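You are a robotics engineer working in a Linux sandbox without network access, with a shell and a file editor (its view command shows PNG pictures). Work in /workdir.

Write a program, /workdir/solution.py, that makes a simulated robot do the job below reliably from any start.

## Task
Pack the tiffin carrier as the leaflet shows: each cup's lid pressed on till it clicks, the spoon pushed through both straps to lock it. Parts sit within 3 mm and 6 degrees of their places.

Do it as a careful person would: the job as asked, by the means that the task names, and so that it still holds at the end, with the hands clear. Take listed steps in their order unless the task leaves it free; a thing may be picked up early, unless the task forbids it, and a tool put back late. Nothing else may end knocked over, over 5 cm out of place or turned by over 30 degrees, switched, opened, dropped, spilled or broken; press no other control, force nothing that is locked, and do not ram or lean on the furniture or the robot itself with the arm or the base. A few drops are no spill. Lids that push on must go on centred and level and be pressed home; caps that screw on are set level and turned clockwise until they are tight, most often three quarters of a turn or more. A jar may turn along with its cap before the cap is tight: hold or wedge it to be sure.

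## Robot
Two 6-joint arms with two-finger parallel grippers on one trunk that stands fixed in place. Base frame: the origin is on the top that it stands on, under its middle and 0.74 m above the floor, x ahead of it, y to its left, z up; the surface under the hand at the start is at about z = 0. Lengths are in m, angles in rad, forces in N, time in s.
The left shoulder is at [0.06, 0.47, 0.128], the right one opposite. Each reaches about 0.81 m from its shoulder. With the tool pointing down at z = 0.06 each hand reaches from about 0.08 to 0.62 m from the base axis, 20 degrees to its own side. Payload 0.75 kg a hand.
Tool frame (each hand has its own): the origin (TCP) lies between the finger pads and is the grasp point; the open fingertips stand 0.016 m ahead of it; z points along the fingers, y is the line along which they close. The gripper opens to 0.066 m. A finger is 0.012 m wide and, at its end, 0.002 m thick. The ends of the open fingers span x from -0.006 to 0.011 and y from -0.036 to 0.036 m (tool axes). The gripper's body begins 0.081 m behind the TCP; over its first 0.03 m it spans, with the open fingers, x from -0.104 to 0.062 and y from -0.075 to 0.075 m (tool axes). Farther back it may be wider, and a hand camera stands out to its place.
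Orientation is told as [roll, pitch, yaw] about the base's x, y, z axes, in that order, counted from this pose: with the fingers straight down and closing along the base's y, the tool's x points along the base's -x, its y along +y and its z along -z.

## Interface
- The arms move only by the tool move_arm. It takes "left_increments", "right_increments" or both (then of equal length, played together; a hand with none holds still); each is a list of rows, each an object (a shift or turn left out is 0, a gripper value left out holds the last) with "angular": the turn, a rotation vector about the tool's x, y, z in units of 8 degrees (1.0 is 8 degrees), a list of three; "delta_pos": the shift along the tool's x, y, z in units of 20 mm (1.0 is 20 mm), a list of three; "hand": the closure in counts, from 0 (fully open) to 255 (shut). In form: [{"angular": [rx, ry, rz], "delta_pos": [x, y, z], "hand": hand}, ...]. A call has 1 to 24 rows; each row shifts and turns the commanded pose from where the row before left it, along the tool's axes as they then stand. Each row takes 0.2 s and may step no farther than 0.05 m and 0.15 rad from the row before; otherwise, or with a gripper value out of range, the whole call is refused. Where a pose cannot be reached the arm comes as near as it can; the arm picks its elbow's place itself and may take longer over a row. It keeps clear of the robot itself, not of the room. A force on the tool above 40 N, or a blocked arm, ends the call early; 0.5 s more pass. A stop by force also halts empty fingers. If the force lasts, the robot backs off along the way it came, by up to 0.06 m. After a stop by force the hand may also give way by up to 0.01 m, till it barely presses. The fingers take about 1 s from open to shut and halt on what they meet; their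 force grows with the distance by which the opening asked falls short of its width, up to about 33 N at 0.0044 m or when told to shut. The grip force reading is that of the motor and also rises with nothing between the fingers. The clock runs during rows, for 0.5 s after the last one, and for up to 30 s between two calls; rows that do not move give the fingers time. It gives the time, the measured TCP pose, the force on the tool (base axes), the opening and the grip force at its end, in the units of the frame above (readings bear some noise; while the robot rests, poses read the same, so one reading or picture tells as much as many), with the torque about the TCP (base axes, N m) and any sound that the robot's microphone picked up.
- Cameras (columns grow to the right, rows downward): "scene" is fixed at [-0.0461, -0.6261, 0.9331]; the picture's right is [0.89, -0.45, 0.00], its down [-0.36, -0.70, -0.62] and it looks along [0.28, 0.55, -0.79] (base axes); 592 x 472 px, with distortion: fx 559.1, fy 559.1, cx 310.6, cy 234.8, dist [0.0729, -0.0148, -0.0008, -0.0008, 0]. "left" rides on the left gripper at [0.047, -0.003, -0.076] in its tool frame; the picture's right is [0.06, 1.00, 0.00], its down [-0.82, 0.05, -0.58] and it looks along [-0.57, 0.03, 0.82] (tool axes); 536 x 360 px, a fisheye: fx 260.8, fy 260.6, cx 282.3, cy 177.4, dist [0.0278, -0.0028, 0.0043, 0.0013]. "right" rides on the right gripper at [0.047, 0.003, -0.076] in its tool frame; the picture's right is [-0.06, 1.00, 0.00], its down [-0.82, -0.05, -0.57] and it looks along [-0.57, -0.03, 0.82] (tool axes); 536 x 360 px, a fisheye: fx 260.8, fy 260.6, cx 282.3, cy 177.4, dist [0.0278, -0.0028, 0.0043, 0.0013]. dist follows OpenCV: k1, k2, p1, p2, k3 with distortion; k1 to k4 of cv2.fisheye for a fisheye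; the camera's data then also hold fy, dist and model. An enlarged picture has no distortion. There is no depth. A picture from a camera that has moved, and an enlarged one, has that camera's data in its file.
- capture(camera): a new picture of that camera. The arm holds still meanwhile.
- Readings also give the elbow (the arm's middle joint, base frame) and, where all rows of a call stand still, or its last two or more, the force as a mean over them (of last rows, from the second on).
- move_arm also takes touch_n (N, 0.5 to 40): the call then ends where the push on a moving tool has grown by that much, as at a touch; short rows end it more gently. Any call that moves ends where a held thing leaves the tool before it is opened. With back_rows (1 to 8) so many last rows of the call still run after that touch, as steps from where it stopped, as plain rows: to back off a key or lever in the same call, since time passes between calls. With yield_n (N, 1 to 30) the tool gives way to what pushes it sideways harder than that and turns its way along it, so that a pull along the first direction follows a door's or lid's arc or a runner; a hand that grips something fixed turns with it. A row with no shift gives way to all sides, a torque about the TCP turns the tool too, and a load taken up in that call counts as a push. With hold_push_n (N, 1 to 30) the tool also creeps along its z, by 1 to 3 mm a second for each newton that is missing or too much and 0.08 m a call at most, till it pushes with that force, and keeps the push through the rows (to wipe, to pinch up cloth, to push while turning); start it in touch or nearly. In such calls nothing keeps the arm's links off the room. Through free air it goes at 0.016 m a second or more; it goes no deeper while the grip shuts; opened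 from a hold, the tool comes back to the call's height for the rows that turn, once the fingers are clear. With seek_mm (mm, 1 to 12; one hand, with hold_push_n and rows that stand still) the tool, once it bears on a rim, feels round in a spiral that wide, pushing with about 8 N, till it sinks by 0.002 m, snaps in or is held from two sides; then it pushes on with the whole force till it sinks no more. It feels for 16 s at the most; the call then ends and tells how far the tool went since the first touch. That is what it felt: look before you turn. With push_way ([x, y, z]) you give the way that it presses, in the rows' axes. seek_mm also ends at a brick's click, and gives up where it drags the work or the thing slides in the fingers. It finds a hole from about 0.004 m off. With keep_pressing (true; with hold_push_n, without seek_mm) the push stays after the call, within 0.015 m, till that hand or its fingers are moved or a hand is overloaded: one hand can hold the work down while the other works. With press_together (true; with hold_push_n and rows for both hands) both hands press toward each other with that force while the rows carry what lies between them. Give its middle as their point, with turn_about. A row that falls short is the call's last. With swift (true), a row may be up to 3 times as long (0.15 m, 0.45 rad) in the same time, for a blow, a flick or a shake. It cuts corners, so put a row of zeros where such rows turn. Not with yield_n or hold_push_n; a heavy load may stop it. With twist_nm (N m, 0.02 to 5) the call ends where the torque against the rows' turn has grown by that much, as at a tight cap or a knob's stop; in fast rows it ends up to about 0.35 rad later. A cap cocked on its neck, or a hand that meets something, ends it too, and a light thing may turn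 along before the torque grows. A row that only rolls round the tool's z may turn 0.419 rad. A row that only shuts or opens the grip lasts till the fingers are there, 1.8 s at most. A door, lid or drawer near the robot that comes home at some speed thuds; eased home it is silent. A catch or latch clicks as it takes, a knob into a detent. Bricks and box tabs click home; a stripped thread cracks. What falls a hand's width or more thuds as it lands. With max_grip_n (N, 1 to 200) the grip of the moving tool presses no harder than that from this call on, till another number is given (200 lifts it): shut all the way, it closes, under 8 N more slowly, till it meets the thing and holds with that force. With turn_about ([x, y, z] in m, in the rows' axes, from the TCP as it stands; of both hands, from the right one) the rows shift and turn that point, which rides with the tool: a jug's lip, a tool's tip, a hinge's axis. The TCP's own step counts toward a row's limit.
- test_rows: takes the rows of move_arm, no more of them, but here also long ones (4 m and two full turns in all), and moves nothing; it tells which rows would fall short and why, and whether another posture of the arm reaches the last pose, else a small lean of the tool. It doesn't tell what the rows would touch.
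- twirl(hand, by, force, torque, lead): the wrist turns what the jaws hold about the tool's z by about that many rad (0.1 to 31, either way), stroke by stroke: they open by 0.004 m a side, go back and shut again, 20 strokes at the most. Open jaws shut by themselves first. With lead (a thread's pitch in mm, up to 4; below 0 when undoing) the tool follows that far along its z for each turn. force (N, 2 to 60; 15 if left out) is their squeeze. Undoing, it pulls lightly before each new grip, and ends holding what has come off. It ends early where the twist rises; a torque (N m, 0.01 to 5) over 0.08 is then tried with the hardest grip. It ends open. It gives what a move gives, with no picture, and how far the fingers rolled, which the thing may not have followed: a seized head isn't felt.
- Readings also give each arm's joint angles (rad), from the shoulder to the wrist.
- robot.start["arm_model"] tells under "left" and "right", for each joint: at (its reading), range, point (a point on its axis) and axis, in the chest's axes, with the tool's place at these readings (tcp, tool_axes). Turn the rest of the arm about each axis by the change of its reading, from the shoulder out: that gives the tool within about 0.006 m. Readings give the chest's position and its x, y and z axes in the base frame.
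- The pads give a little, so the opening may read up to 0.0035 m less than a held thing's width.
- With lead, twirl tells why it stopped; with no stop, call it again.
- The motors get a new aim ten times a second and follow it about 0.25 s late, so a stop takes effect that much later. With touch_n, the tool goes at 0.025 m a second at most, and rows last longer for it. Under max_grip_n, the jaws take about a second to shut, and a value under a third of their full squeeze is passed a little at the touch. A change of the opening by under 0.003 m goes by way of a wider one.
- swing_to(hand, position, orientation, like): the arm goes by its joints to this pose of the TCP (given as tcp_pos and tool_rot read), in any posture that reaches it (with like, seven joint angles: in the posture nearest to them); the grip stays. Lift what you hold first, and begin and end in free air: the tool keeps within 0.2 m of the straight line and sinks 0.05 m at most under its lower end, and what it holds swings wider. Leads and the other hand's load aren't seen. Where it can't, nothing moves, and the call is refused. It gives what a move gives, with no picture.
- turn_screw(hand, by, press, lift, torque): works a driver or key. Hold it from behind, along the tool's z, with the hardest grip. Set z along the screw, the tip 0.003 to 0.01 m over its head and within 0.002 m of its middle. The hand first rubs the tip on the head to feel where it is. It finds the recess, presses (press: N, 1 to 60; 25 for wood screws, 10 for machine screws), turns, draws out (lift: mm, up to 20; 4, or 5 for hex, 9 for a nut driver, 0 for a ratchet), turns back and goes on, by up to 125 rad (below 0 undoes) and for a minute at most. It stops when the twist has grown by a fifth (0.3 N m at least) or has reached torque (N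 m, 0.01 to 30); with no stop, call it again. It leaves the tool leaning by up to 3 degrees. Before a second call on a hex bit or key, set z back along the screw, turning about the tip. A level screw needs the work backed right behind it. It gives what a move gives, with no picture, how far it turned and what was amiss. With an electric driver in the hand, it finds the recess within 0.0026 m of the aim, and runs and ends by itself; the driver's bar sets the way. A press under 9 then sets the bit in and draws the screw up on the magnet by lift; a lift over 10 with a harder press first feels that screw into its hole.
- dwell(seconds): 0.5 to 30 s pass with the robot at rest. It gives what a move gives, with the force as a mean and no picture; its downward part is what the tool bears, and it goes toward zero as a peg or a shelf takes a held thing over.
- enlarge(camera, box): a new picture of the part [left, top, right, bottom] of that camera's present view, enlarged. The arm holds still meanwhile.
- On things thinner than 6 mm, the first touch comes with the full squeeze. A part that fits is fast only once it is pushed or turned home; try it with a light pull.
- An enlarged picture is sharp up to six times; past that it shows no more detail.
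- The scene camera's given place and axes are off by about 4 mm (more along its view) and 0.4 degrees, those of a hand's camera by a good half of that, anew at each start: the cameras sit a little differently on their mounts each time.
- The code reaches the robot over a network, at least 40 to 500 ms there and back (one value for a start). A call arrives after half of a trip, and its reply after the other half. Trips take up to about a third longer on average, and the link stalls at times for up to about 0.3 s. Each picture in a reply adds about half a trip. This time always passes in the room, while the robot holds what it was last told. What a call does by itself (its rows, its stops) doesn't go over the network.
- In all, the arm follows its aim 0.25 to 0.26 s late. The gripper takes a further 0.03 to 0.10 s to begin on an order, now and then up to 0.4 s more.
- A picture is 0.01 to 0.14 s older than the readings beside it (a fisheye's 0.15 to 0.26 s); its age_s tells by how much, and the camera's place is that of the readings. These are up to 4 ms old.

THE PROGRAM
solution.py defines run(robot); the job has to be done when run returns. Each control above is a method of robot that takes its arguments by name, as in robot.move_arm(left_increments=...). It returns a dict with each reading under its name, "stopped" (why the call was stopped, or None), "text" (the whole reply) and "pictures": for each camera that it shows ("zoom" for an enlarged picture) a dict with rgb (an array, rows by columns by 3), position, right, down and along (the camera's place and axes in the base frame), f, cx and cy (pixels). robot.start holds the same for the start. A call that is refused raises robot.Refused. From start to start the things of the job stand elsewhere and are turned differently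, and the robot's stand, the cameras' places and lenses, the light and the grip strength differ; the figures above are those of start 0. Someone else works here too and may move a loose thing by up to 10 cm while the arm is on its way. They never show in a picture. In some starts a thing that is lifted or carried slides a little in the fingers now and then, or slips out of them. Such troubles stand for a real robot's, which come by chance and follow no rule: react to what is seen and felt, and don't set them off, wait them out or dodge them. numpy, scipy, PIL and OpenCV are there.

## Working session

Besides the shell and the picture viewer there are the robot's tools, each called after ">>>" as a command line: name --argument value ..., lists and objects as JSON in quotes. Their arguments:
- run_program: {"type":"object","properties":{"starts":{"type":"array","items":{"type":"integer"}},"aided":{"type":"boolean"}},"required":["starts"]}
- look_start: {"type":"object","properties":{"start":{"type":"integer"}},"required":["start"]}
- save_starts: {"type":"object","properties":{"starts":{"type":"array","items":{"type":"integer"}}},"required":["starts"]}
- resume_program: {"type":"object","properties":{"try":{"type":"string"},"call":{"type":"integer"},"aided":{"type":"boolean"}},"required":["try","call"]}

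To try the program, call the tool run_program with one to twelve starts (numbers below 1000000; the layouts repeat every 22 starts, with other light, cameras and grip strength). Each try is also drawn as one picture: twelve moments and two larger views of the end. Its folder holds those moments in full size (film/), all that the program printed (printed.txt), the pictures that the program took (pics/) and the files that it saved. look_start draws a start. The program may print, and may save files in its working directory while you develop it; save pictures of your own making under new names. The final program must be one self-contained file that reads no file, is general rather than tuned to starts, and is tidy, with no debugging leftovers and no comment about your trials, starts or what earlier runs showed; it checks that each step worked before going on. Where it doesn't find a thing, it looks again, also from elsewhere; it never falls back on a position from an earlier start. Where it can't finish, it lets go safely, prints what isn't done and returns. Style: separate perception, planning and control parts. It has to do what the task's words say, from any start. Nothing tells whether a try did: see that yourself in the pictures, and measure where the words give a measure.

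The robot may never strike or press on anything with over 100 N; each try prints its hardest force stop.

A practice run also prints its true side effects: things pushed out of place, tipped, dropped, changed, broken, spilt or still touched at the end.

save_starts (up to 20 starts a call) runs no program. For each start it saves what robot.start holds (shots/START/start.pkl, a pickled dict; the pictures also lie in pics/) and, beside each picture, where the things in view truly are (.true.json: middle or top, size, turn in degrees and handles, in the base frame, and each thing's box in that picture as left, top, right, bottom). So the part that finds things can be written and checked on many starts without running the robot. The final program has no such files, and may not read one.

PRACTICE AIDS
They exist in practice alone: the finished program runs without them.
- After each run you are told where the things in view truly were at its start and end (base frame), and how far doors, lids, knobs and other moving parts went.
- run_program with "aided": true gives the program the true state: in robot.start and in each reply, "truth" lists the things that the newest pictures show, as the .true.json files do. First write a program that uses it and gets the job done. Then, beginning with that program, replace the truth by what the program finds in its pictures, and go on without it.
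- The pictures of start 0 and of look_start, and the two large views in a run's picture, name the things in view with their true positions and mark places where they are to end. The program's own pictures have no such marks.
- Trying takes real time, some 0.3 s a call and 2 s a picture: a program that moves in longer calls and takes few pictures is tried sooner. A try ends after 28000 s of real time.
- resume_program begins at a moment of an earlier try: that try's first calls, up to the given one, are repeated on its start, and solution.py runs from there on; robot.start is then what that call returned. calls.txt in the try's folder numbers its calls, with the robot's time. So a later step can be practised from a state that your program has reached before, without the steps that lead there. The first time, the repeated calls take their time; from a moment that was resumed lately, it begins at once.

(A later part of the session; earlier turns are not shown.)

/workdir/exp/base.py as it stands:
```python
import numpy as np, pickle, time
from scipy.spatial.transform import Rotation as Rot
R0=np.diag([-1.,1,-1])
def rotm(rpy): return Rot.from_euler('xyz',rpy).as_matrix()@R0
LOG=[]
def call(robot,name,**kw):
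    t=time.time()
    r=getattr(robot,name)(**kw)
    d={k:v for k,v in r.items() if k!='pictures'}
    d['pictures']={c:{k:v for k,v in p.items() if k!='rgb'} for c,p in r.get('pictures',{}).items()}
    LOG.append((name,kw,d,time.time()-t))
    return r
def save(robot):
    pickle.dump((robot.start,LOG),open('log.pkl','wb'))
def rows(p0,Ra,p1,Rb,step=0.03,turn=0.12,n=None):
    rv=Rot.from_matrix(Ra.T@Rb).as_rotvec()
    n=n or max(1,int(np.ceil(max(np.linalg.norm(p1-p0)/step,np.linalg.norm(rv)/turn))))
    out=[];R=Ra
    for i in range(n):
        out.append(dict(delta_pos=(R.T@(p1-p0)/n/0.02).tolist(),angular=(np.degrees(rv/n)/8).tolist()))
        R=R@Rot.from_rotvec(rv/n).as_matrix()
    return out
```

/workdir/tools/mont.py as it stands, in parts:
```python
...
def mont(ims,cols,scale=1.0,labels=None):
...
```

```bash
cd /workdir; D=$(ls -d runs/* | tail -1); ls $D; ls $D/pics | wc -l; cut -c1-400 $D/printed.txt | grep -v '^right_\|^chest'
```

```text
calls.txt
film
film.png
log.pkl
pics
printed.txt
solution.py
14
time: 0.9
left_tcp_pos: [0.3524, 0.0443, 0.2306]
left_tool_rot: [0.014, 0.005, 0.0]
left_force: [7.5, -11.3, 6.7]
left_mean force: [7.57, -10.65, 7.34]
left_wrist_torque: [0.26, 0.25, -0.03]
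left_grip_width: 0.066
left_grasp_force: 0.0
left_joint angles: [0.97, 0.723, 0.0, 0.449, -0.003, 1.986, 0.969]
left_elbow: [0.1969, 0.27, 0.314]
left joints allow a turn about the tool's z of: [4.014, -2.094]
dict_keys(['stopped', 'text', 'time', 'left_tcp_pos', 'left_tool_rot', 'left_force', 'left_mean force', 'left_wrist_torque', 'left_grip_width', 'left_grasp_force', 'left_joint angles', 'left_elbow', 'right_tcp_pos', 'right_tool_rot', 'right_force', 'right_mean force', 'right_wrist_torque', 'right_grip_width', 'right_grasp_force', 'right_joint angles', 'right_elbow', "left joints allow a turn about
zero 2.1 [0.3524, 0.0443, 0.2305] [0.014, 0.005, 0.0] [6.8, -9.4, 5.8] 0.066 None [] 1.02
zero 3.4 [0.3523, 0.0443, 0.2303] [0.016, 0.005, 0.0] [5.6, -8.5, 5.6] 0.066 None [] 1.05
zero 4.5 [0.3523, 0.0443, 0.2302] [0.016, 0.005, 0.0] [5.5, -7.4, 4.3] 0.066 None [] 0.93
up40 6.1 [0.3129, 0.0455, 0.2772] [0.004, -0.002, 0.002] [-4.4, 10.0, -3.5] 0.066 None [] 1.31
dwell 8.0 [0.3128, 0.0454, 0.2771] [0.004, -0.002, 0.002] [-3.0, 6.3, -2.1] 0.066 None [] 1.79
y+1 9.1 [0.3132, 0.0444, 0.2725] [0.012, 0.003, 0.002] [4.6, -7.5, 6.5] 0.066 None [] 0.83
y+1 10.2 [0.3146, 0.0423, 0.2598] [0.035, 0.017, 0.002] [12.2, -21.1, 7.9] 0.066 None [] 0.9
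y+1 11.4 [0.3139, 0.0429, 0.2595] [0.035, 0.017, 0.002] [13.6, -23.6, 9.9] 0.066 None [] 0.99
y+1 12.5 [0.3134, 0.0441, 0.2603] [0.035, 0.017, 0.002] [14.3, -24.0, 11.6] 0.066 None [] 1.25
y+1 13.6 [0.3136, 0.0441, 0.26] [0.035, 0.017, 0.002] [14.6, -26.0, 12.4] 0.066 None [] 0.9
y+1 14.8 [0.313, 0.0457, 0.2599] [0.035, 0.017, 0.002] [15.6, -27.2, 13.2] 0.066 None [] 1.1
y-1 15.9 [0.313, 0.0459, 0.26] [0.035, 0.017, 0.002] [6.7, -10.8, 2.8] 0.066 None [] 0.97
y-1 17.1 [0.3125, 0.0465, 0.2682] [0.019, 0.009, 0.002] [4.7, -6.8, 3.2] 0.066 None [] 1.06
y-1 18.4 [0.3127, 0.0466, 0.2678] [0.021, 0.009, 0.002] [2.9, -4.8, 2.0] 0.066 None [] 1.45
y-1 19.5 [0.3127, 0.0465, 0.2694] [0.017, 0.007, 0.002] [-7.5, 15.7, -12.2] 0.066 None [] 1.03
y-1 20.6 [0.3119, 0.0475, 0.2774] [0.003, 0.0, 0.002] [-12.4, 19.1, -12.0] 0.066 None [] 0.86
y-1 21.8 [0.3116, 0.0466, 0.2763] [0.005, 0.0, 0.002] [-10.8, 19.4, -12.1] 0.066 None [] 1.11
y-1 22.9 [0.3116, 0.0457, 0.2767] [0.003, 0.0, 0.002] [-9.9, 17.9, -9.8] 0.066 None [] 0.87
y-1 24.1 [0.3114, 0.0446, 0.2761] [0.003, 0.0, 0.002] [-9.3, 15.8, -9.1] 0.066 None [] 1.55
z+1 25.2 [0.3114, 0.0443, 0.2762] [0.003, 0.0, 0.002] [-6.9, 12.1, -5.5] 0.066 None [] 1.05
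z+1 26.4 [0.3114, 0.0442, 0.2762] [0.003, 0.0, 0.002] [-5.0, 10.1, -3.8] 0.066 None [] 0.81
z+1 27.5 [0.3133, 0.0407, 0.2617] [0.022, 0.011, 0.002] [9.6, -15.8, 9.0] 0.066 None [] 1.09
z+1 28.6 [0.314, 0.0394, 0.2544] [0.035, 0.017, 0.002] [12.8, -23.5, 9.1] 0.066 None [] 0.91
z+1 29.7 [0.3139, 0.0395, 0.2548] [0.035, 0.017, 0.002] [3.0, -5.0, -1.4] 0.066 None [] 1.39
z+1 30.8 [0.3141, 0.0389, 0.2534] [0.033, 0.017, 0.002] [14.5, -24.2, 10.5] 0.066 None [] 0.87
z+1 31.9 [0.3146, 0.0383, 0.2523] [0.033, 0.017, 0.002] [14.7, -24.3, 11.0] 0.066 None [] 0.96
z+1 33.0 [0.3143, 0.0386, 0.2508] [0.035, 0.018, 0.002] [15.3, -25.3, 11.2] 0.066 None [] 0.87
back 34.5 [0.2538, 0.0414, 0.1949] [0.035, 0.013, 0.002] [10.9, -23.0, 5.8] 0.066 None [] 1.29
dwell 36.4 [0.2528, 0.0414, 0.1938] [0.034, 0.01, 0.001] [9.2, -18.4, 4.1] 0.066 None [] 1.36
h50 37.8 [0.2525, 0.0414, 0.1942] [0.034, 0.01, 0.001] [2.0, -4.9, -3.0] 0.0529 None [] 0.95
h100 39.1 [0.252, 0.0414, 0.1946] [0.034, 0.01, 0.001] [5.3, -10.7, -0.7] 0.04 None [] 0.95
h150 40.4 [0.2519, 0.0414, 0.1949] [0.032, 0.01, 0.001] [7.6, -16.0, 2.7] 0.027 None [] 0.9
h200 41.7 [0.2518, 0.0415, 0.1951] [0.032, 0.01, 0.001] [6.7, -15.5, 2.9] 0.0139 None [] 1.32
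h255 43.0 [0.2517, 0.0417, 0.1953] [0.032, 0.01, 0.001] [6.5, -13.5, 3.1] 0.0 None [] 1.02
h0 45.8 [0.2512, 0.0415, 0.1952] [0.032, 0.012, 0.0] [1.2, -3.2, 2.7] 0.0655 None [] 1.97
{'stopped': None, 'text': 'left hand would fall short: row 1 (row 1: the arm is stretched; short by 0.267 m and 0.0 rad; no clear posture reaches the last pose from here)', 'left hand would fall short': 'row 1 (row 1: the arm is stretched; short by 0.267 m and 0.0 rad; no clear posture reaches the last pose from here)', 'truth': [{'name': 'tiffin frame', 'centre': [0.367, 0.162, 0.102], 'size': [0
time: 48.5
left_tcp_pos: [0.3558, 0.4489, 0.2719]
left_tool_rot: [0.005, 0.023, -0.004]
left_force: [13.8, -1.8, 6.5]
left_wrist_torque: [0.05, -0.41, 0.07]
left_grip_width: 0.0655
left_grasp_force: 0.0
left_joint angles: [0.075, -0.185, 0.0, 1.63, -0.003, 1.721, 0.07]
left_elbow: [0.0629, 0.47, 0.434]
zero 49.6 [0.3551, 0.4493, 0.2718] [0.005, 0.023, -0.002] [13.0, -1.9, 6.0] 0.0655 None [] 0.98
taken dict_keys(['stopped', 'text', 'taken', 'truth', 'pictures']) 1.37080717086792
taken dict_keys(['stopped', 'text', 'taken', 'truth', 'pictures']) 1.0808055400848389
5.98 times; it has an f, cx and cy of its own dict_keys(['stopped', 'text', '5.98 times; it has an f, cx and cy of its own', 'truth', 'pictures']) 1.1575922966003418
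3.89 times; it has an f, cx and cy of its own dict_keys(['stopped', 'text', '3.89 times; it has an f, cx and cy of its own', 'truth', 'pictures']) 1.3445336818695068
```

```bash
cd /workdir; cat > exp/kin.py <<'E'
L1=0.3059; A1=0.1961; L2=0.3; L3=0.1998
def Rx(a): c,s=np.cos(a),np.sin(a); return np.array([[1,0,0],[0,c,-s],[0,s,c]])
def Ry(a): c,s=np.cos(a),np.sin(a); return np.array([[c,0,s],[0,1,0],[-s,0,c]])
def Rz(a): c,s=np.cos(a),np.sin(a); return np.array([[c,-s,0],[s,c,0],[0,0,1]])
SH={'left':np.array([0.06,0.47,0.128]),'right':np.array([0.06,-0.47,0.128])}
SG={'left':np.array([-1,1,1,-1,1,-1]),'right':np.ones(6)}
def qread(r,h): return np.array(r[h+'_joint angles'])[[0,1,3,4,5,6]]*SG[h]
def fk(q,h):
    B=Rz(q[0]); e=SH[h]+B@Ry(q[1]+A1)[:,2]*L1
    F=B@Ry(q[1]+q[2]); w=e+F[:,2]*L2
    R=F@Rz(q[3])@Ry(q[4])@Rz(q[5])
    return w+R[:,2]*L3,R
def ik(p,R,h):
    w=p-R[:,2]*L3-SH[h]; q0=np.arctan2(w[1],w[0]); r=np.hypot(w[0],w[1]); d=np.hypot(r,w[2])
    e=np.arccos(np.clip((d*d-L1*L1-L2*L2)/(2*L1*L2),-1,1))
    a=np.arctan2(r,w[2])-np.arctan2(L2*np.sin(e),L1+L2*np.cos(e))
    M=(Rz(q0)@Ry(a+e)).T@R
    return np.array([q0,a-A1,e+A1,np.arctan2(M[1,2],M[0,2]),np.arccos(M[2,2]),np.arctan2(M[2,1],-M[2,0])])
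E
cat > exp/an1.py <<'E'
exec(open('exp/base.py').read()); exec(open('exp/kin.py').read())
np.set_printoptions(precision=1,suppress=True,linewidth=200)
s,L=pickle.load(open('runs/004_start0/log.pkl','rb'))
p=np.array(s['left_tcp_pos']);R=rotm(s['left_tool_rot'])
print((fk(qread(s,'left'),'left')[0]-p)*1e3,(ik(p,R,'left')-qread(s,'left'))*1e3)
qp=ik(p,R,'left')
for n,kw,r,t in L:
    if n=='swing_to': p=np.array(kw['position']);R=rotm(kw['orientation'])
    if n=='move_arm':
        for row in kw['left_increments']:
            p=p+R@np.array(row.get('delta_pos',[0,0,0]))*0.02
    if 'left_tcp_pos' in r:
        q=ik(p,R,'left')
        print(n[:5],'dq',(q-qp)*1e3,'err',(qread(r,'left')-q)*1e3,'p',(r['left_tcp_pos']-p)*1e3, 'fk',np.linalg.norm(fk(qread(r,'left'),'left')[0]-r['left_tcp_pos']).round(4)); qp=q
E
python3 exp/an1.py
```

```text
[ 0.   0.  -0.4] [ 0.2 -0.9  0.  -0.7 -0.6 -1. ]
move_ dq [0. 0. 0. 0. 0. 0.] err [-0.2  0.9 -0.   3.7  0.6  1. ] p [ 0.5  0.3 -0.1] fk 0.0003
move_ dq [0. 0. 0. 0. 0. 0.] err [-0.2  0.9  1.   3.7  0.6  1. ] p [ 0.5  0.3 -0.2] fk 0.0005
move_ dq [0. 0. 0. 0. 0. 0.] err [-0.2  0.9  1.   3.7  0.6  1. ] p [ 0.4  0.3 -0.4] fk 0.0003
move_ dq [0. 0. 0. 0. 0. 0.] err [-0.2  0.9  1.   3.7 -1.4  1. ] p [ 0.4  0.3 -0.5] fk 0.0004
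move_ dq [ -66.2   -4.1 -143.5   -1.2  147.5  -66.9] err [  1.    1.  -24.5   3.9  12.1   2. ] p [0.6 2.  6.1] fk 0.0006
dwell dq [0. 0. 0. 0. 0. 0.] err [  1.    1.  -26.5   3.9  12.1   2. ] p [0.5 1.9 6. ] fk 0.0004
move_ dq [  1.  -18.8  36.3   0.  -17.5   1.1] err [ -0.   21.8 -44.9   3.9  22.6   0.9] p [ 0.9 -0.1  1.4] fk 0.0007
move_ dq [  1.  -15.1  28.9   0.  -13.8   1.1] err [ -1.1  38.9 -30.8   3.9  15.4  -0.2] p [  2.3  -3.2 -11.3] fk 0.0002
move_ dq [  1.  -13.1  24.7   0.  -11.7   1.1] err [ -2.1  32.  -15.5   3.8   8.   -1.2] p [  1.6  -3.6 -11.6] fk 0.0003
move_ dq [  1.  -11.7  22.    0.  -10.3   1.1] err [ -3.1  31.7 -19.5   3.8  11.3  -2.3] p [  1.1  -3.4 -10.8] fk 0.0004
move_ dq [  1.  -10.7  20.    0.   -9.3   1.1] err [ -4.2  42.4 -36.5   3.8  16.6  -3.4] p [  1.3  -4.4 -11.1] fk 0.0004
move_ dq [  1.  -10.   18.4   0.   -8.5   1.1] err [ -3.2  33.3 -19.9   3.7  10.   -2.4] p [  0.7  -3.8 -11.2] fk 0.0005
move_ dq [ -1.   10.  -18.4  -0.    8.5  -1.1] err [-2.2 21.4  0.5  3.8  1.6 -1.4] p [  0.7  -2.6 -11.1] fk 0.0005
move_ dq [ -1.   10.7 -20.   -0.    9.3  -1.1] err [-1.1 10.7 -7.5  3.8  4.3 -0.3] p [ 0.2 -1.  -2.9] fk 0.0006
move_ dq [ -1.   11.7 -22.   -0.   10.3  -1.1] err [-0.1 -3.  18.5  3.8 -8.   0.8] p [ 0.4  0.1 -3.3] fk 0.0002
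move_ dq [ -1.   13.1 -24.7  -0.   11.7  -1.1] err [  0.9 -16.1  39.2   3.9 -19.6  -0.2] p [ 0.4  1.  -1.7] fk 0.0007
move_ dq [ -1.   15.1 -28.9  -0.   13.8  -1.1] err [  2.  -27.2  26.1   3.9 -10.4   0.9] p [-0.4  3.   6.3] fk 0.0007
move_ dq [ -1.   18.8 -36.3  -0.   17.5  -1.1] err [  1.  -41.   59.5   3.9 -27.9   2. ] p [-0.7  3.1  5.2] fk 0.0003
move_ dq [ -1.   29.3 -57.5  -0.1  28.2  -1.1] err [  0.  -58.3  90.9   4.  -44.1   1.1] p [-0.7  3.2  5.7] fk 0.0005
move_ dq [ -1.   26.5 -52.   -0.1  25.4  -1.1] err [  0.  -70.9 117.9   4.  -58.5   1.1] p [-0.9  3.1  5.1] fk 0.0003
move_ dq [ -0.  -14.6  32.1   0.  -17.6   0. ] err [  0.  -49.3  71.8   4.  -34.    1.1] p [-0.9  2.8  6.2] fk 0.0003
move_ dq [ -0.  -28.8  60.8   0.  -32.1   0.1] err [  0.  -18.6   9.    4.   -1.9   1. ] p [-0.8  2.7  7.2] fk 0.0003
move_ dq [ -0.  -15.7  34.5   0.  -18.8   0. ] err [  0.    1.2  23.5   3.9 -13.1   1. ] p [ 1.1 -0.9 -6.3] fk 0.0005
move_ dq [ -0.  -12.   26.9   0.  -14.9   0. ] err [  0.   11.1  28.6   3.9 -14.2   1. ] p [  1.8  -2.2 -12.6] fk 0.0005
move_ dq [ -0.   -9.9  22.8   0.  -12.9   0. ] err [ 0.1 19.1  6.7  3.9 -3.3  0.9] p [  1.7  -2.1 -11.2] fk 0.0003
move_ dq [ -0.   -8.6  20.2   0.  -11.5   0. ] err [ 0.1 27.7 -9.4  3.9  3.2  0.9] p [  1.9  -2.7 -11.6] fk 0.0006
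move_ dq [ -0.   -7.7  18.3   0.  -10.6   0. ] err [  0.1  35.4 -20.7   3.9  10.8   0.9] p [  2.4  -3.3 -11.7] fk 0.0007
move_ dq [-0.  -7.  16.8  0.  -9.9  0. ] err [  0.1  35.3 -20.5   3.9   9.7   0.9] p [  2.1  -3.  -12.2] fk 0.0005
move_ dq [-110.  -266.9  663.9   -1.4 -397.2 -109.4] err [ 0.1 23.3 -8.4  6.3  5.9  0.3] p [ 2.1 -0.9 -8.7] fk 0.0005
dwell dq [0. 0. 0. 0. 0. 0.] err [-1.9 19.3  1.6  6.3 -1.1 -1.7] p [ 1.1 -0.9 -9.8] fk 0.0004
move_ dq [0. 0. 0. 0. 0. 0.] err [-1.9 19.3  1.6  6.3 -1.1 -1.7] p [ 0.8 -0.9 -9.4] fk 0.0002
move_ dq [0. 0. 0. 0. 0. 0.] err [-1.9 18.3  1.6  6.3  0.9 -3.7] p [ 0.3 -0.9 -9. ] fk 0.0005
move_ dq [0. 0. 0. 0. 0. 0.] err [-3.9 18.3  1.6  6.3  0.9 -3.7] p [ 0.2 -0.9 -8.7] fk 0.0006
move_ dq [0. 0. 0. 0. 0. 0.] err [-3.9 16.3  1.6  6.3  0.9 -3.7] p [ 0.1 -0.8 -8.5] fk 0.0005
move_ dq [0. 0. 0. 0. 0. 0.] err [-3.9 16.3  3.6  6.3 -1.1 -3.7] p [ 0.  -0.6 -8.3] fk 0.0006
move_ dq [0. 0. 0. 0. 0. 0.] err [-3.9 16.3  3.6  3.3 -1.1 -3.7] p [-0.5 -0.8 -8.4] fk 0.0006
swing dq [1079.2 -617.7  539.6    3.3   63.5 1079.5] err [-6.1 30.  -2.   3.  -3.6 -1.1] p [ 5.8 -1.1 -8.1] fk 0.0007
move_ dq [0. 0. 0. 0. 0. 0.] err [-3.1 28.   0.   3.  -3.6  0.9] p [ 5.1 -0.7 -8.2] fk 0.0003
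```

```bash
cd /workdir; cat >> exp/base.py <<'E'
class A:
    def __init__(s,robot,h):
        s.robot=robot;s.h=h;s.p=np.array(robot.start[h+'_tcp_pos']);s.R=rotm(robot.start[h+'_tool_rot'])
    def go(s,p,R=None,n=None,still=0,hand=None,**kw):
        R=s.R if R is None else R; p=np.array(p,float)
        rr=rows(s.p,s.R,p,R,n=n)+[{'delta_pos':[0,0,0]}]*still
        if hand is not None: rr[0]['hand']=hand
        for i in range(0,len(rr),24): r=call(s.robot,'move_arm',**{s.h+'_increments':rr[i:i+24]},**kw)
        s.p,s.R=p,R
        LOG[-1][2]['cmd']=(p,R)
        if r['stopped']: print('stopped',r['stopped'])
        return r
E
cat exp/base.py exp/kin.py > solution.py; cat >> solution.py <<'E'
def friction(robot):
    a=A(robot,'left')
    a.go([0.3,0.2,0.28],rotm([0,0,0])); a.go([0.35,0.47,0.28]); a.go([0.49,0.47,0.14],still=2)
    for ax in range(3):
        e=np.eye(3)[ax]
        for sg in (1,-1):
            for i in range(8): a.go(a.p+sg*e*0.002)
            call(robot,'dwell',seconds=2)
    rng=np.random.default_rng(0); c=a.p.copy()
    for i in range(30):
        a.go(c+rng.uniform(-1,1,3)*0.025,n=2,still=i%2*2)
        if i%3==0: call(robot,'dwell',seconds=1)
    call(robot,'dwell',seconds=5);call(robot,'dwell',seconds=10)
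def poses(robot):
    a=A(robot,'left'); b=A(robot,'right')
    b.go([0.3,-0.45,0.3])
    rng=np.random.default_rng(1)
    a.go(a.p+[-0.02,0,0.03])
    for i in range(30):
        ang=rng.uniform(-1.35,-0.5); r=rng.uniform(0.25,0.47); z=rng.uniform(0.25,0.28)
        p=SH['left']*[1,1,0]+[r*np.cos(ang),r*np.sin(ang),z]
        yaw=np.arctan2(0.08-p[1],0.32-p[0])+rng.uniform(-0.5,0.5)
        R=Rz(ang)@Ry(-rng.uniform(-0.1,0.3))@Rx(rng.uniform(-0.15,0.15))@Rz(yaw-ang)@R0
        a.go(p,R,still=2); call(robot,'capture',camera='left')
def run(robot):
    try:
        (friction if robot.start['left_tcp_pos'][1]<0.1 else poses)(robot)
    finally: save(robot)
E
```

```text
(no output)
```

>>> run_program --starts '[0,3,11,15]' --aided true

```text
start 0: the program ran to its end; ended at 160 s after 99 calls; force stops 0; side effects: none; picture: runs/005_start0/film.png
truly, at the start (base frame, m): tiffin frame middle [0.367, 0.162, 0.102], turned -167.0 degrees; rice tier middle [0.141, 0.313, 0.031], turned -17.0 degrees; empty tier middle [0.326, 0.339, 0.031], turned -1.0 degrees; pickle cup middle [0.153, 0.007, 0.016], turned 91.0 degrees; pickle cup middle [0.082, -0.138, 0.016], turned -6.0 degrees; pickle cup middle [0.146, 0.118, 0.016], turned 99.0 degrees; empty tier middle [0.541, 0.535, 0.031], turned -83.0 degrees; chutney cup middle [0.437, 0.024, 0.016], turned -26.0 degrees; chutney cup middle [0.344, -0.158, 0.016], turned 4.0 degrees; chutney cup middle [0.408, -0.066, 0.016], turned -105.0 degrees; tiffin cover middle [0.317, 0.519, 0.025], turned -70.0 degrees; locking spoon middle [0.5, -0.152, 0.013], turned -90.0 degrees; cup lid middle [0.101, -0.257, 0.01], turned -63.0 degrees; cup lid middle [0.19, -0.112, 0.01], turned 3.0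 degrees; cup lid middle [0.6, -0.248, 0.01], turned 70.0 degrees; cup lid middle [0.238, 0.009, 0.01], turned -177.0 degrees
truly, at the end (base frame, m): tiffin frame middle [0.367, 0.162, 0.102], turned -167.0 degrees; rice tier middle [0.141, 0.313, 0.031], turned -17.0 degrees; empty tier middle [0.326, 0.339, 0.031], turned -1.0 degrees; pickle cup middle [0.153, 0.007, 0.016], turned 91.0 degrees; pickle cup middle [0.082, -0.138, 0.016], turned -6.0 degrees; pickle cup middle [0.146, 0.118, 0.016], turned 99.0 degrees; empty tier middle [0.541, 0.535, 0.031], turned -83.0 degrees; chutney cup middle [0.437, 0.024, 0.016], turned -26.0 degrees; chutney cup middle [0.344, -0.158, 0.016], turned 4.0 degrees; chutney cup middle [0.408, -0.066, 0.016], turned -105.0 degrees; tiffin cover middle [0.317, 0.519, 0.025], turned -70.0 degrees; locking spoon middle [0.5, -0.152, 0.013], turned -90.0 degrees; cup lid middle [0.101, -0.257, 0.01], turned -63.0 degrees; cup lid middle [0.19, -0.112, 0.01], turned 3.0 degrees; cup lid middle [0.6, -0.248, 0.01], turned 70.0 degrees; cup lid middle [0.238, 0.009, 0.01], turned -177.0 degrees

start 3: the program ran to its end; ended at 96 s after 62 calls; force stops 0; side effects: none; picture: runs/005_start3/film.png
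truly, at the start (base frame, m): tiffin frame middle [0.346, 0.289, 0.102], turned 69.0 degrees; rice tier middle [0.269, 0.53, 0.031], turned -72.0 degrees; empty tier middle [0.465, 0.478, 0.031], turned 8.0 degrees; pickle cup middle [0.178, 0.176, 0.016], turned 20.0 degrees; pickle cup middle [0.268, 0.15, 0.016], turned -91.0 degrees; pickle cup middle [0.491, 0.307, 0.016], turned -55.0 degrees; empty tier middle [0.549, 0.724, 0.031], turned 51.0 degrees; chutney cup middle [0.174, 0.274, 0.016], turned -29.0 degrees; chutney cup middle [0.294, 0.035, 0.016], turned 75.0 degrees; chutney cup middle [0.417, 0.134, 0.016], turned 115.0 degrees; tiffin cover middle [0.28, 0.726, 0.025], turned -156.0 degrees; locking spoon middle [0.541, 0.073, 0.013], turned -95.0 degrees; cup lid middle [0.243, -0.079, 0.01], turned 1.0 degrees; cup lid middle [0.447, 0.044, 0.01], turned 69.0 degrees; cup lid middle [0.465, -0.074, 0.01], turned -99.0 degrees; cup lid middle [0.07, 0.11, 0.01], turned -105.0 degrees
truly, at the end (base frame, m): tiffin frame middle [0.346, 0.289, 0.102], turned 69.0 degrees; rice tier middle [0.269, 0.53, 0.031], turned -72.0 degrees; empty tier middle [0.465, 0.478, 0.031], turned 8.0 degrees; pickle cup middle [0.178, 0.176, 0.016], turned 20.0 degrees; pickle cup middle [0.268, 0.15, 0.016], turned -91.0 degrees; pickle cup middle [0.491, 0.307, 0.016], turned -55.0 degrees; empty tier middle [0.549, 0.724, 0.031], turned 51.0 degrees; chutney cup middle [0.174, 0.274, 0.016], turned -29.0 degrees; chutney cup middle [0.294, 0.035, 0.016], turned 75.0 degrees; chutney cup middle [0.417, 0.134, 0.016], turned 115.0 degrees; tiffin cover middle [0.28, 0.726, 0.025], turned -156.0 degrees; locking spoon middle [0.541, 0.073, 0.013], turned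 -95.0 degrees; cup lid middle [0.243, -0.079, 0.01], turned 1.0 degrees; cup lid middle [0.447, 0.044, 0.01], turned 69.0 degrees; cup lid middle [0.465, -0.074, 0.01], turned -99.0 degrees; cup lid middle [0.07, 0.11, 0.01], turned -105.0 degrees

start 11: the program ran to its end; ended at 126 s after 62 calls; force stops 0; side effects: none; picture: runs/005_start11/film.png
truly, at the start (base frame, m): tiffin frame middle [0.429, 0.28, 0.102], turned 20.0 degrees; rice tier middle [0.258, 0.454, 0.031], turned 177.0 degrees; empty tier middle [0.431, 0.513, 0.031], turned -99.0 degrees; pickle cup middle [0.263, 0.308, 0.016], turned -65.0 degrees; pickle cup middle [0.242, 0.159, 0.016], turned -145.0 degrees; pickle cup middle [0.692, 0.025, 0.016], turned -35.0 degrees; empty tier middle [0.508, 0.746, 0.031], turned -145.0 degrees; chutney cup middle [0.248, 0.058, 0.016], turned -91.0 degrees; chutney cup middle [0.181, 0.304, 0.016], turned 95.0 degrees; chutney cup middle [0.103, 0.031, 0.016], turned -153.0 degrees; tiffin cover middle [0.317, 0.72, 0.025], turned 81.0 degrees; locking spoon middle [0.505, 0.0, 0.013], turned -92.0 degrees; cup lid middle [0.237, -0.025, 0.01], turned 180.0 degrees; cup lid middle [0.169, -0.108, 0.01], turned -60.0 degrees; cup lid middle [0.357, 0.101, 0.01], turned 79.0 degrees; cup lid middle [0.365, 0.015, 0.01], turned -9.0 degrees
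truly, at the end (base frame, m): tiffin frame middle [0.429, 0.28, 0.102], turned 20.0 degrees; rice tier middle [0.258, 0.454, 0.031], turned 177.0 degrees; empty tier middle [0.431, 0.513, 0.031], turned -99.0 degrees; pickle cup middle [0.263, 0.308, 0.016], turned -65.0 degrees; pickle cup middle [0.242, 0.159, 0.016], turned -145.0 degrees; pickle cup middle [0.692, 0.025, 0.016], turned -35.0 degrees; empty tier middle [0.508, 0.746, 0.031], turned -145.0 degrees; chutney cup middle [0.248, 0.058, 0.016], turned -91.0 degrees; chutney cup middle [0.181, 0.304, 0.016], turned 95.0 degrees; chutney cup middle [0.103, 0.031, 0.016], turned -153.0 degrees; tiffin cover middle [0.317, 0.72, 0.025], turned 81.0 degrees; locking spoon middle [0.505, 0.0, 0.013], turned -92.0 degrees; cup lid middle [0.237, -0.025, 0.01], turned 180.0 degrees; cup lid middle [0.169, -0.108, 0.01], turned -60.0 degrees; cup lid middle [0.357, 0.101, 0.01], turned 79.0 degrees; cup lid middle [0.365, 0.015, 0.01], turned -9.0 degrees

start 15: the program ran to its end; ended at 98 s after 62 calls; force stops 0; side effects: none; picture: runs/005_start15/film.png
truly, at the start (base frame, m): tiffin frame middle [0.36, 0.237, 0.102], turned -81.0 degrees; rice tier middle [0.246, 0.468, 0.031], turned -19.0 degrees; empty tier middle [0.455, 0.462, 0.031], turned -89.0 degrees; pickle cup middle [0.259, -0.072, 0.016], turned 106.0 degrees; pickle cup middle [0.502, 0.248, 0.016], turned -128.0 degrees; pickle cup middle [0.195, 0.153, 0.016], turned 55.0 degrees; empty tier middle [0.482, 0.656, 0.031], turned 175.0 degrees; chutney cup middle [0.149, 0.246, 0.016], turned 130.0 degrees; chutney cup middle [0.163, -0.027, 0.016], turned 8.0 degrees; chutney cup middle [0.143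, 0.061, 0.016], turned -177.0 degrees; tiffin cover middle [0.275, 0.662, 0.025], turned 88.0 degrees; locking spoon middle [0.513, -0.074, 0.013], turned -90.0 degrees; cup lid middle [0.307, 0.092, 0.01], turned -105.0 degrees; cup lid middle [0.413, -0.023, 0.01], turned 84.0 degrees; cup lid middle [0.625, -0.029, 0.01], turned -76.0 degrees; cup lid middle [0.531, 0.126, 0.01], turned 95.0 degrees
truly, at the end (base frame, m): tiffin frame middle [0.36, 0.237, 0.102], turned -81.0 degrees; rice tier middle [0.246, 0.468, 0.031], turned -19.0 degrees; empty tier middle [0.455, 0.462, 0.031], turned -89.0 degrees; pickle cup middle [0.259, -0.072, 0.016], turned 106.0 degrees; pickle cup middle [0.502, 0.248, 0.016], turned -128.0 degrees; pickle cup middle [0.195, 0.153, 0.016], turned 55.0 degrees; empty tier middle [0.482, 0.656, 0.031], turned 175.0 degrees; chutney cup middle [0.149, 0.246, 0.016], turned 130.0 degrees; chutney cup middle [0.163, -0.027, 0.016], turned 8.0 degrees; chutney cup middle [0.143, 0.061, 0.016], turned -177.0 degrees; tiffin cover middle [0.275, 0.662, 0.025], turned 88.0 degrees; locking spoon middle [0.513, -0.074, 0.013], turned -90.0 degrees; cup lid middle [0.307, 0.092, 0.01], turned -105.0 degrees; cup lid middle [0.413, -0.023, 0.01], turned 84.0 degrees; cup lid middle [0.625, -0.029, 0.01], turned -76.0 degrees; cup lid middle [0.531, 0.126, 0.01], turned 95.0 degrees
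```

```bash
cd /workdir; ls runs; ls runs/*start3/pics | wc -l
```

```text
003_start0
004_start0
005_start0
005_start11
005_start15
005_start3
66
```

```bash
cd /workdir; python3 -c "import matplotlib; print(matplotlib.__version__)"; pip list 2>/dev/null | head -40; cat > exp/an2.py <<'E'
exec(open('exp/base.py').read()); exec(open('exp/kin.py').read())
np.set_printoptions(precision=1,suppress=True,linewidth=200)
s,L=pickle.load(open('runs/005_start0/log.pkl','rb'))
p=np.array(s['left_tcp_pos']);R=rotm(s['left_tool_rot'])
qp=ik(p,R,'left');pp=p
f=lambda v:' '.join('%d'%round(x) for x in v)
for n,kw,r,t in L:
    if 'cmd' in r: p,R=r['cmd']
    q=ik(p,R,'left')
    print(n[0],f((p-pp)*1e3),'|dq',f((q-qp)[[0,1,2,4]]*1e3),'|e',f((qread(r,'left')-q)[[0,1,2,4]]*1e3),'|p',f((r['left_tcp_pos']-p)*1e3),'|F',f(r['left_force'])); qp=q;pp=p
E
python3 exp/an2.py
```

```text
m -52 156 49 |dq 126 -701 923 -237 |e 1 14 -7 3 |p 2 -2 -3 |F 11 -14 10
m 50 270 0 |dq 844 -239 263 -24 |e 14 -1 8 1 |p -2 1 -2 |F 4 -1 2
m 140 0 -140 |dq 0 484 -122 -362 |e 12 -13 19 0 |p -5 2 0 |F -16 1 -4
m 2 0 0 |dq 0 7 -10 3 |e 12 -13 17 -5 |p -4 2 0 |F -16 0 -4
m 2 0 0 |dq 0 7 -10 3 |e 12 -13 17 -6 |p -4 2 1 |F -18 0 -5
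m 2 0 0 |dq 0 7 -10 3 |e 10 -10 16 -7 |p -3 1 0 |F -17 0 -4
m 2 0 0 |dq 0 7 -10 3 |e 10 -10 14 -5 |p -3 1 1 |F -18 1 -6
m 2 0 0 |dq 0 7 -10 3 |e 10 -10 12 -4 |p -3 1 1 |F -16 0 -6
m 2 0 0 |dq 0 7 -10 3 |e 10 -8 11 -5 |p -2 1 1 |F -16 0 -5
m 2 0 0 |dq 0 7 -10 3 |e 10 -9 11 -3 |p -2 1 1 |F -17 0 -5
m 2 0 0 |dq 0 7 -10 3 |e 10 -11 14 -3 |p -3 1 1 |F -18 1 -6
d 0 0 0 |dq 0 0 0 0 |e 9 -9 10 -3 |p -2 1 1 |F -15 0 -3
m -2 0 0 |dq 0 -7 10 -3 |e 9 -2 0 1 |p 0 1 1 |F 2 1 4
m -2 0 0 |dq 0 -7 10 -3 |e 9 5 -4 4 |p 1 0 0 |F 10 0 4
m -2 0 0 |dq 0 -7 10 -3 |e 9 11 -4 2 |p 0 1 -4 |F 14 0 3
m -2 0 0 |dq 0 -7 10 -3 |e 9 18 -2 4 |p 1 0 -7 |F 16 1 2
m -2 0 0 |dq 0 -7 10 -3 |e 9 25 -1 2 |p 1 0 -10 |F 18 1 2
m -2 0 0 |dq 0 -7 10 -3 |e 9 27 -2 3 |p 0 0 -11 |F 21 1 2
m -2 0 0 |dq 0 -7 10 -3 |e 9 29 -2 2 |p 0 0 -12 |F 20 1 1
m -2 0 0 |dq 0 -7 10 -3 |e 9 27 0 0 |p 0 0 -12 |F 20 0 2
d 0 0 0 |dq 0 0 0 0 |e 9 25 4 0 |p -1 0 -12 |F 16 1 0
m 0 2 0 |dq 5 0 0 0 |e 4 24 4 0 |p -1 -2 -11 |F 11 -2 -2
m 0 2 0 |dq 5 0 0 0 |e 5 24 5 0 |p -1 -2 -11 |F 13 -1 -2
m 0 2 0 |dq 5 0 0 0 |e 5 24 5 -2 |p -1 -1 -11 |F 12 0 0
m 0 2 0 |dq 5 0 0 0 |e 4 21 5 -2 |p -1 -2 -11 |F 8 -1 -1
m 0 2 0 |dq 5 0 0 0 |e 5 21 5 -2 |p -1 -2 -11 |F 8 0 -2
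m 0 2 0 |dq 5 0 0 0 |e 3 21 5 -2 |p -1 -3 -10 |F 6 0 -3
m 0 2 0 |dq 5 0 0 0 |e 2 21 6 -2 |p -1 -3 -10 |F 5 0 -2
m 0 2 0 |dq 5 0 0 0 |e 5 19 6 -2 |p -1 -2 -10 |F 5 0 -2
d 0 0 0 |dq 0 0 0 0 |e 5 19 6 -2 |p -1 -2 -9 |F 6 0 -2
m 0 -2 0 |dq -5 0 0 0 |e 9 17 6 -2 |p -1 0 -9 |F 6 1 -1
m 0 -2 0 |dq -5 0 0 0 |e 12 17 5 -2 |p -1 1 -9 |F 3 1 -3
m 0 -2 0 |dq -5 0 0 0 |e 12 17 5 -2 |p -1 1 -9 |F 9 1 1
m 0 -2 0 |dq -5 0 0 0 |e 12 17 5 -2 |p -1 2 -9 |F 6 1 -2
m 0 -2 0 |dq -5 0 0 0 |e 12 18 5 -2 |p -1 1 -8 |F 5 1 -2
m 0 -2 0 |dq -5 0 0 0 |e 14 17 5 -2 |p -1 2 -8 |F 1 2 -5
m 0 -2 0 |dq -5 0 0 0 |e 12 17 2 -2 |p -1 2 -8 |F 6 2 -2
m 0 -2 0 |dq -5 0 0 0 |e 12 17 4 -2 |p 0 1 -8 |F 5 1 -1
d 0 0 0 |dq 0 0 0 0 |e 12 15 4 -2 |p 0 1 -8 |F 5 1 -1
m 0 0 2 |dq 0 -1 -5 6 |e 10 16 9 -6 |p -1 1 -9 |F 2 0 -4
m 0 0 2 |dq 0 -1 -5 6 |e 10 17 12 -7 |p -2 0 -11 |F 2 0 -5
m 0 0 2 |dq 0 -1 -5 6 |e 10 19 15 -6 |p -3 0 -12 |F -4 0 -8
m 0 0 2 |dq 0 -1 -5 6 |e 10 18 17 -6 |p -3 1 -13 |F -4 1 -9
m 0 0 2 |dq 0 -1 -5 6 |e 10 19 13 -6 |p -2 0 -12 |F -4 -1 -8
m 0 0 2 |dq 0 -1 -5 6 |e 10 20 11 -5 |p -2 0 -12 |F -5 1 -8
m 0 0 2 |dq 0 -1 -5 6 |e 10 21 11 -6 |p -1 0 -12 |F -4 0 -8
m 0 0 2 |dq 0 -1 -5 6 |e 10 22 11 -5 |p -1 0 -12 |F -4 0 -8
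d 0 0 0 |dq 0 0 0 0 |e 10 22 7 -4 |p -1 0 -11 |F 0 1 -5
m 0 0 -2 |dq 0 1 5 -6 |e 10 18 2 1 |p 0 0 -9 |F 8 0 0
m 0 0 -2 |dq 0 1 5 -6 |e 10 17 -3 1 |p 1 0 -7 |F 14 0 4
m 0 0 -2 |dq 0 1 5 -6 |e 10 16 -3 2 |p 0 0 -6 |F 15 0 4
m 0 0 -2 |dq 0 1 5 -6 |e 10 15 -4 4 |p 1 0 -5 |F 14 0 4
m 0 0 -2 |dq 0 1 5 -6 |e 10 14 -2 3 |p 0 0 -5 |F 14 0 3
m 0 0 -2 |dq 0 1 5 -6 |e 10 12 -6 4 |p 1 0 -3 |F 12 0 4
m 0 0 -2 |dq 0 1 5 -6 |e 10 9 -9 5 |p 1 0 -2 |F 11 0 4
m 0 0 -2 |dq 0 1 5 -6 |e 10 8 -5 4 |p 1 0 -2 |F 11 0 5
d 0 0 0 |dq 0 0 0 0 |e 9 8 -3 4 |p 0 0 -3 |F 6 0 4
m 7 -12 -23 |dq -26 41 18 -59 |e 10 -9 -3 2 |p 1 0 5 |F 3 1 7
d 0 0 0 |dq 0 0 0 0 |e 9 -9 -1 2 |p 1 0 4 |F 1 0 5
m -31 27 44 |dq 65 -133 43 90 |e 5 27 1 -10 |p 2 -2 -12 |F 18 -2 1
m 30 -4 -18 |dq -12 109 -92 -16 |e 14 -11 16 1 |p -5 2 1 |F -16 0 -4
m 16 4 -27 |dq 9 75 -22 -53 |e 7 -12 18 1 |p -5 -1 1 |F -18 -1 -2
d 0 0 0 |dq 0 0 0 0 |e 7 -11 16 1 |p -4 -1 1 |F -14 -1 -1
m -4 -39 36 |dq -87 -36 -68 104 |e 15 24 19 -10 |p -2 3 -17 |F -1 -1 -8
m -34 41 -9 |dq 96 -109 191 -82 |e 8 28 -2 3 |p 1 0 -10 |F 20 1 2
m 6 -22 -26 |dq -53 41 30 -71 |e 9 -11 -6 7 |p 1 0 7 |F 4 0 6
d 0 0 0 |dq 0 0 0 0 |e 9 -10 -5 3 |p 0 0 6 |F 2 2 6
m -9 12 31 |dq 30 -54 -30 83 |e 7 27 12 -5 |p -2 -1 -14 |F 0 -1 -9
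m 25 -14 18 |dq -34 72 -162 90 |e 13 -10 13 -6 |p -2 2 1 |F -16 0 -6
m 18 15 -17 |dq 34 72 -49 -23 |e 6 -7 6 6 |p -3 -1 1 |F -17 -2 -3
d 0 0 0 |dq 0 0 0 0 |e 8 -7 4 6 |p -2 -1 2 |F -14 -1 -2
m -15 -15 -26 |dq -33 -32 137 -104 |e 13 26 -14 11 |p 1 1 -7 |F 18 0 1
m 2 7 9 |dq 16 -2 -28 29 |e 6 27 7 -3 |p -1 -1 -14 |F -4 -1 -8
m -12 18 31 |dq 42 -57 -21 78 |e 6 30 9 -2 |p -1 -2 -16 |F -1 -1 -9
d 0 0 0 |dq 0 0 0 0 |e 7 30 5 -1 |p 0 -1 -14 |F 4 -1 -8
m -6 -16 -31 |dq -37 -3 108 -105 |e 11 29 -7 5 |p 1 0 -10 |F 19 1 2
m 12 -12 3 |dq -27 36 -65 29 |e 10 -8 13 -5 |p -3 0 0 |F -16 0 -4
m 15 -6 12 |dq -12 43 -104 61 |e 9 -10 14 -6 |p -2 0 1 |F -18 1 -6
d 0 0 0 |dq 0 0 0 0 |e 9 -10 10 -6 |p -2 0 1 |F -15 1 -4
m -40 30 8 |dq 71 -140 175 -36 |e 8 32 -9 2 |p 3 -1 -10 |F 19 1 2
m 8 2 -36 |dq 4 54 48 -102 |e 6 -8 -5 3 |p 1 -1 5 |F 3 0 7
m 5 -36 20 |dq -87 -1 -65 67 |e 11 -6 13 -6 |p -2 1 -1 |F -16 0 -5
d 0 0 0 |dq 0 0 0 0 |e 11 -6 11 -4 |p -2 1 0 |F -13 1 -4
m 23 4 -20 |dq 11 91 -67 -24 |e 2 -10 14 0 |p -4 -3 0 |F -16 0 -2
m -20 -2 2 |dq -5 -65 91 -26 |e 7 29 -4 4 |p 0 -1 -11 |F 18 -1 1
m 9 5 29 |dq 12 6 -109 102 |e 4 20 14 -7 |p -2 -2 -12 |F -3 -1 -8
d 0 0 0 |dq 0 0 0 0 |e 4 18 13 -5 |p -2 -2 -12 |F -2 -1 -7
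m -19 32 -15 |dq 76 -50 125 -75 |e 5 29 -6 4 |p 1 -2 -10 |F 20 0 1
m -5 -16 28 |dq -37 -37 -44 81 |e 10 25 17 -7 |p -2 0 -15 |F 0 1 -9
m 17 16 -21 |dq 37 71 -28 -43 |e 6 -17 24 1 |p -7 -2 0 |F -16 -2 -3
d 0 0 0 |dq 0 0 0 0 |e 8 -15 21 1 |p -5 -1 1 |F -14 -2 -2
m -1 -17 25 |dq -39 -19 -56 75 |e 12 3 16 -3 |p -3 1 -6 |F -7 1 -6
m 26 -8 -12 |dq -19 96 -102 6 |e 9 -12 16 -5 |p -3 0 1 |F -18 0 -6
m -23 3 1 |dq 8 -78 112 -33 |e 6 29 -5 3 |p 1 -1 -11 |F 20 0 3
d 0 0 0 |dq 0 0 0 0 |e 6 29 -3 1 |p 1 -1 -11 |F 18 -1 2
m -4 10 -4 |dq 24 -11 29 -18 |e 5 32 -8 4 |p 2 -2 -11 |F 21 0 3
m 26 -31 1 |dq -70 89 -134 46 |e 10 -11 12 -2 |p -3 0 1 |F -18 1 -6
d 0 0 0 |dq 0 0 0 0 |e 10 -9 7 -2 |p -2 0 2 |F -12 1 -2
d 0 0 0 |dq 0 0 0 0 |e 8 -6 3 0 |p -1 -1 2 |F -7 0 1Traceback (most recent call last):
  File "<string>", line 1, in <module>
    import matplotlib; print(matplotlib.__version__)
    ^^^^^^^^^^^^^^^^^
ModuleNotFoundError: No module named 'matplotlib'
```

```bash
cd /workdir; cat > exp/cam.py <<'E'
import cv2, json, glob
class Cam:
    def __init__(s,d):
        s.d=d; s.p=np.array(d['position'],float)
        M=np.array([d['right'],d['down'],d['along']],float).T; U,_,V=np.linalg.svd(M); s.R=U@V
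        s.f=np.array([d['f'],d.get('fy',d['f'])]); s.c=np.array([d['cx'],d['cy']]); s.k=np.array(d.get('dist',[0]*5)); s.model=d.get('model')
    def proj(s,P):
        X=(np.asarray(P)-s.p)@s.R; k=s.k
        if s.model=='fisheye':
            r=np.hypot(X[...,0],X[...,1])+1e-12; t=np.arctan2(r,X[...,2]); t2=np.minimum(t*t,2.5)
            u=X[...,:2]*(t*(1+t2*(k[0]+t2*(k[1]+t2*(k[2]+t2*k[3]))))/r)[...,None]
        else:
            u=X[...,:2]/X[...,2:]
            if s.model:
                x,y=u[...,0],u[...,1]; r2=x*x+y*y; g=1+r2*(k[0]+r2*(k[1]+r2*k[4]))
                u=np.stack([x*g+2*k[2]*x*y+k[3]*(r2+2*x*x),y*g+k[2]*(r2+2*y*y)+2*k[3]*x*y],-1)
        return u*s.f+s.c
def ring(c,r,n=60):
    a=np.linspace(0,2*np.pi,n,endpoint=False); return np.array(c)+np.stack([r*np.cos(a),r*np.sin(a),0*a],1)
def draw(im,uv,col=(0,255,255),closed=True):
    cv2.polylines(im,[np.round(np.clip(uv,-5e3,5e3)*16).astype(np.int32)],closed,col,1,cv2.LINE_AA,4)
def loadpic(f):
    return cv2.imread(f),Cam(json.load(open(f[:-4]+'.json')))
E
cat > exp/an3.py <<'E'
exec(open('exp/base.py').read()); exec(open('exp/kin.py').read()); exec(open('exp/cam.py').read())
import sys; sys.path.insert(0,'tools'); from mont import mont
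ims=[]
for st in (3,11,15):
    s,L=pickle.load(open(f'runs/005_start{st}/log.pkl','rb'))
    fs=sorted(glob.glob(f'runs/005_start{st}/pics/*left.png'))
    for f in fs[1:5]:
        im,c=loadpic(f)
        for t in s['truth']:
            if t['name'].endswith('cup'): draw(im,c.proj(ring(t['centre'][:2]+[0.032],0.027)))
            if t['name'].endswith('lid'): draw(im,c.proj(ring(t['centre'][:2]+[0.006],0.027)))
        ims.append(im)
cv2.imwrite('v/a.png',mont(ims,4,0.9))
print(L[1][2]['truth'][0],len(L[1][2]['truth']),len(L[2][2]['truth']))
E
python3 exp/an3.py
```

```text
{'name': 'tiffin frame', 'centre': [0.36, 0.237, 0.102], 'size': [0.138, 0.138, 0.203], 'yaw': -81.0, 'tilt': 0, 'foot_top_z': [0.0, 0.203]} 16 16
```

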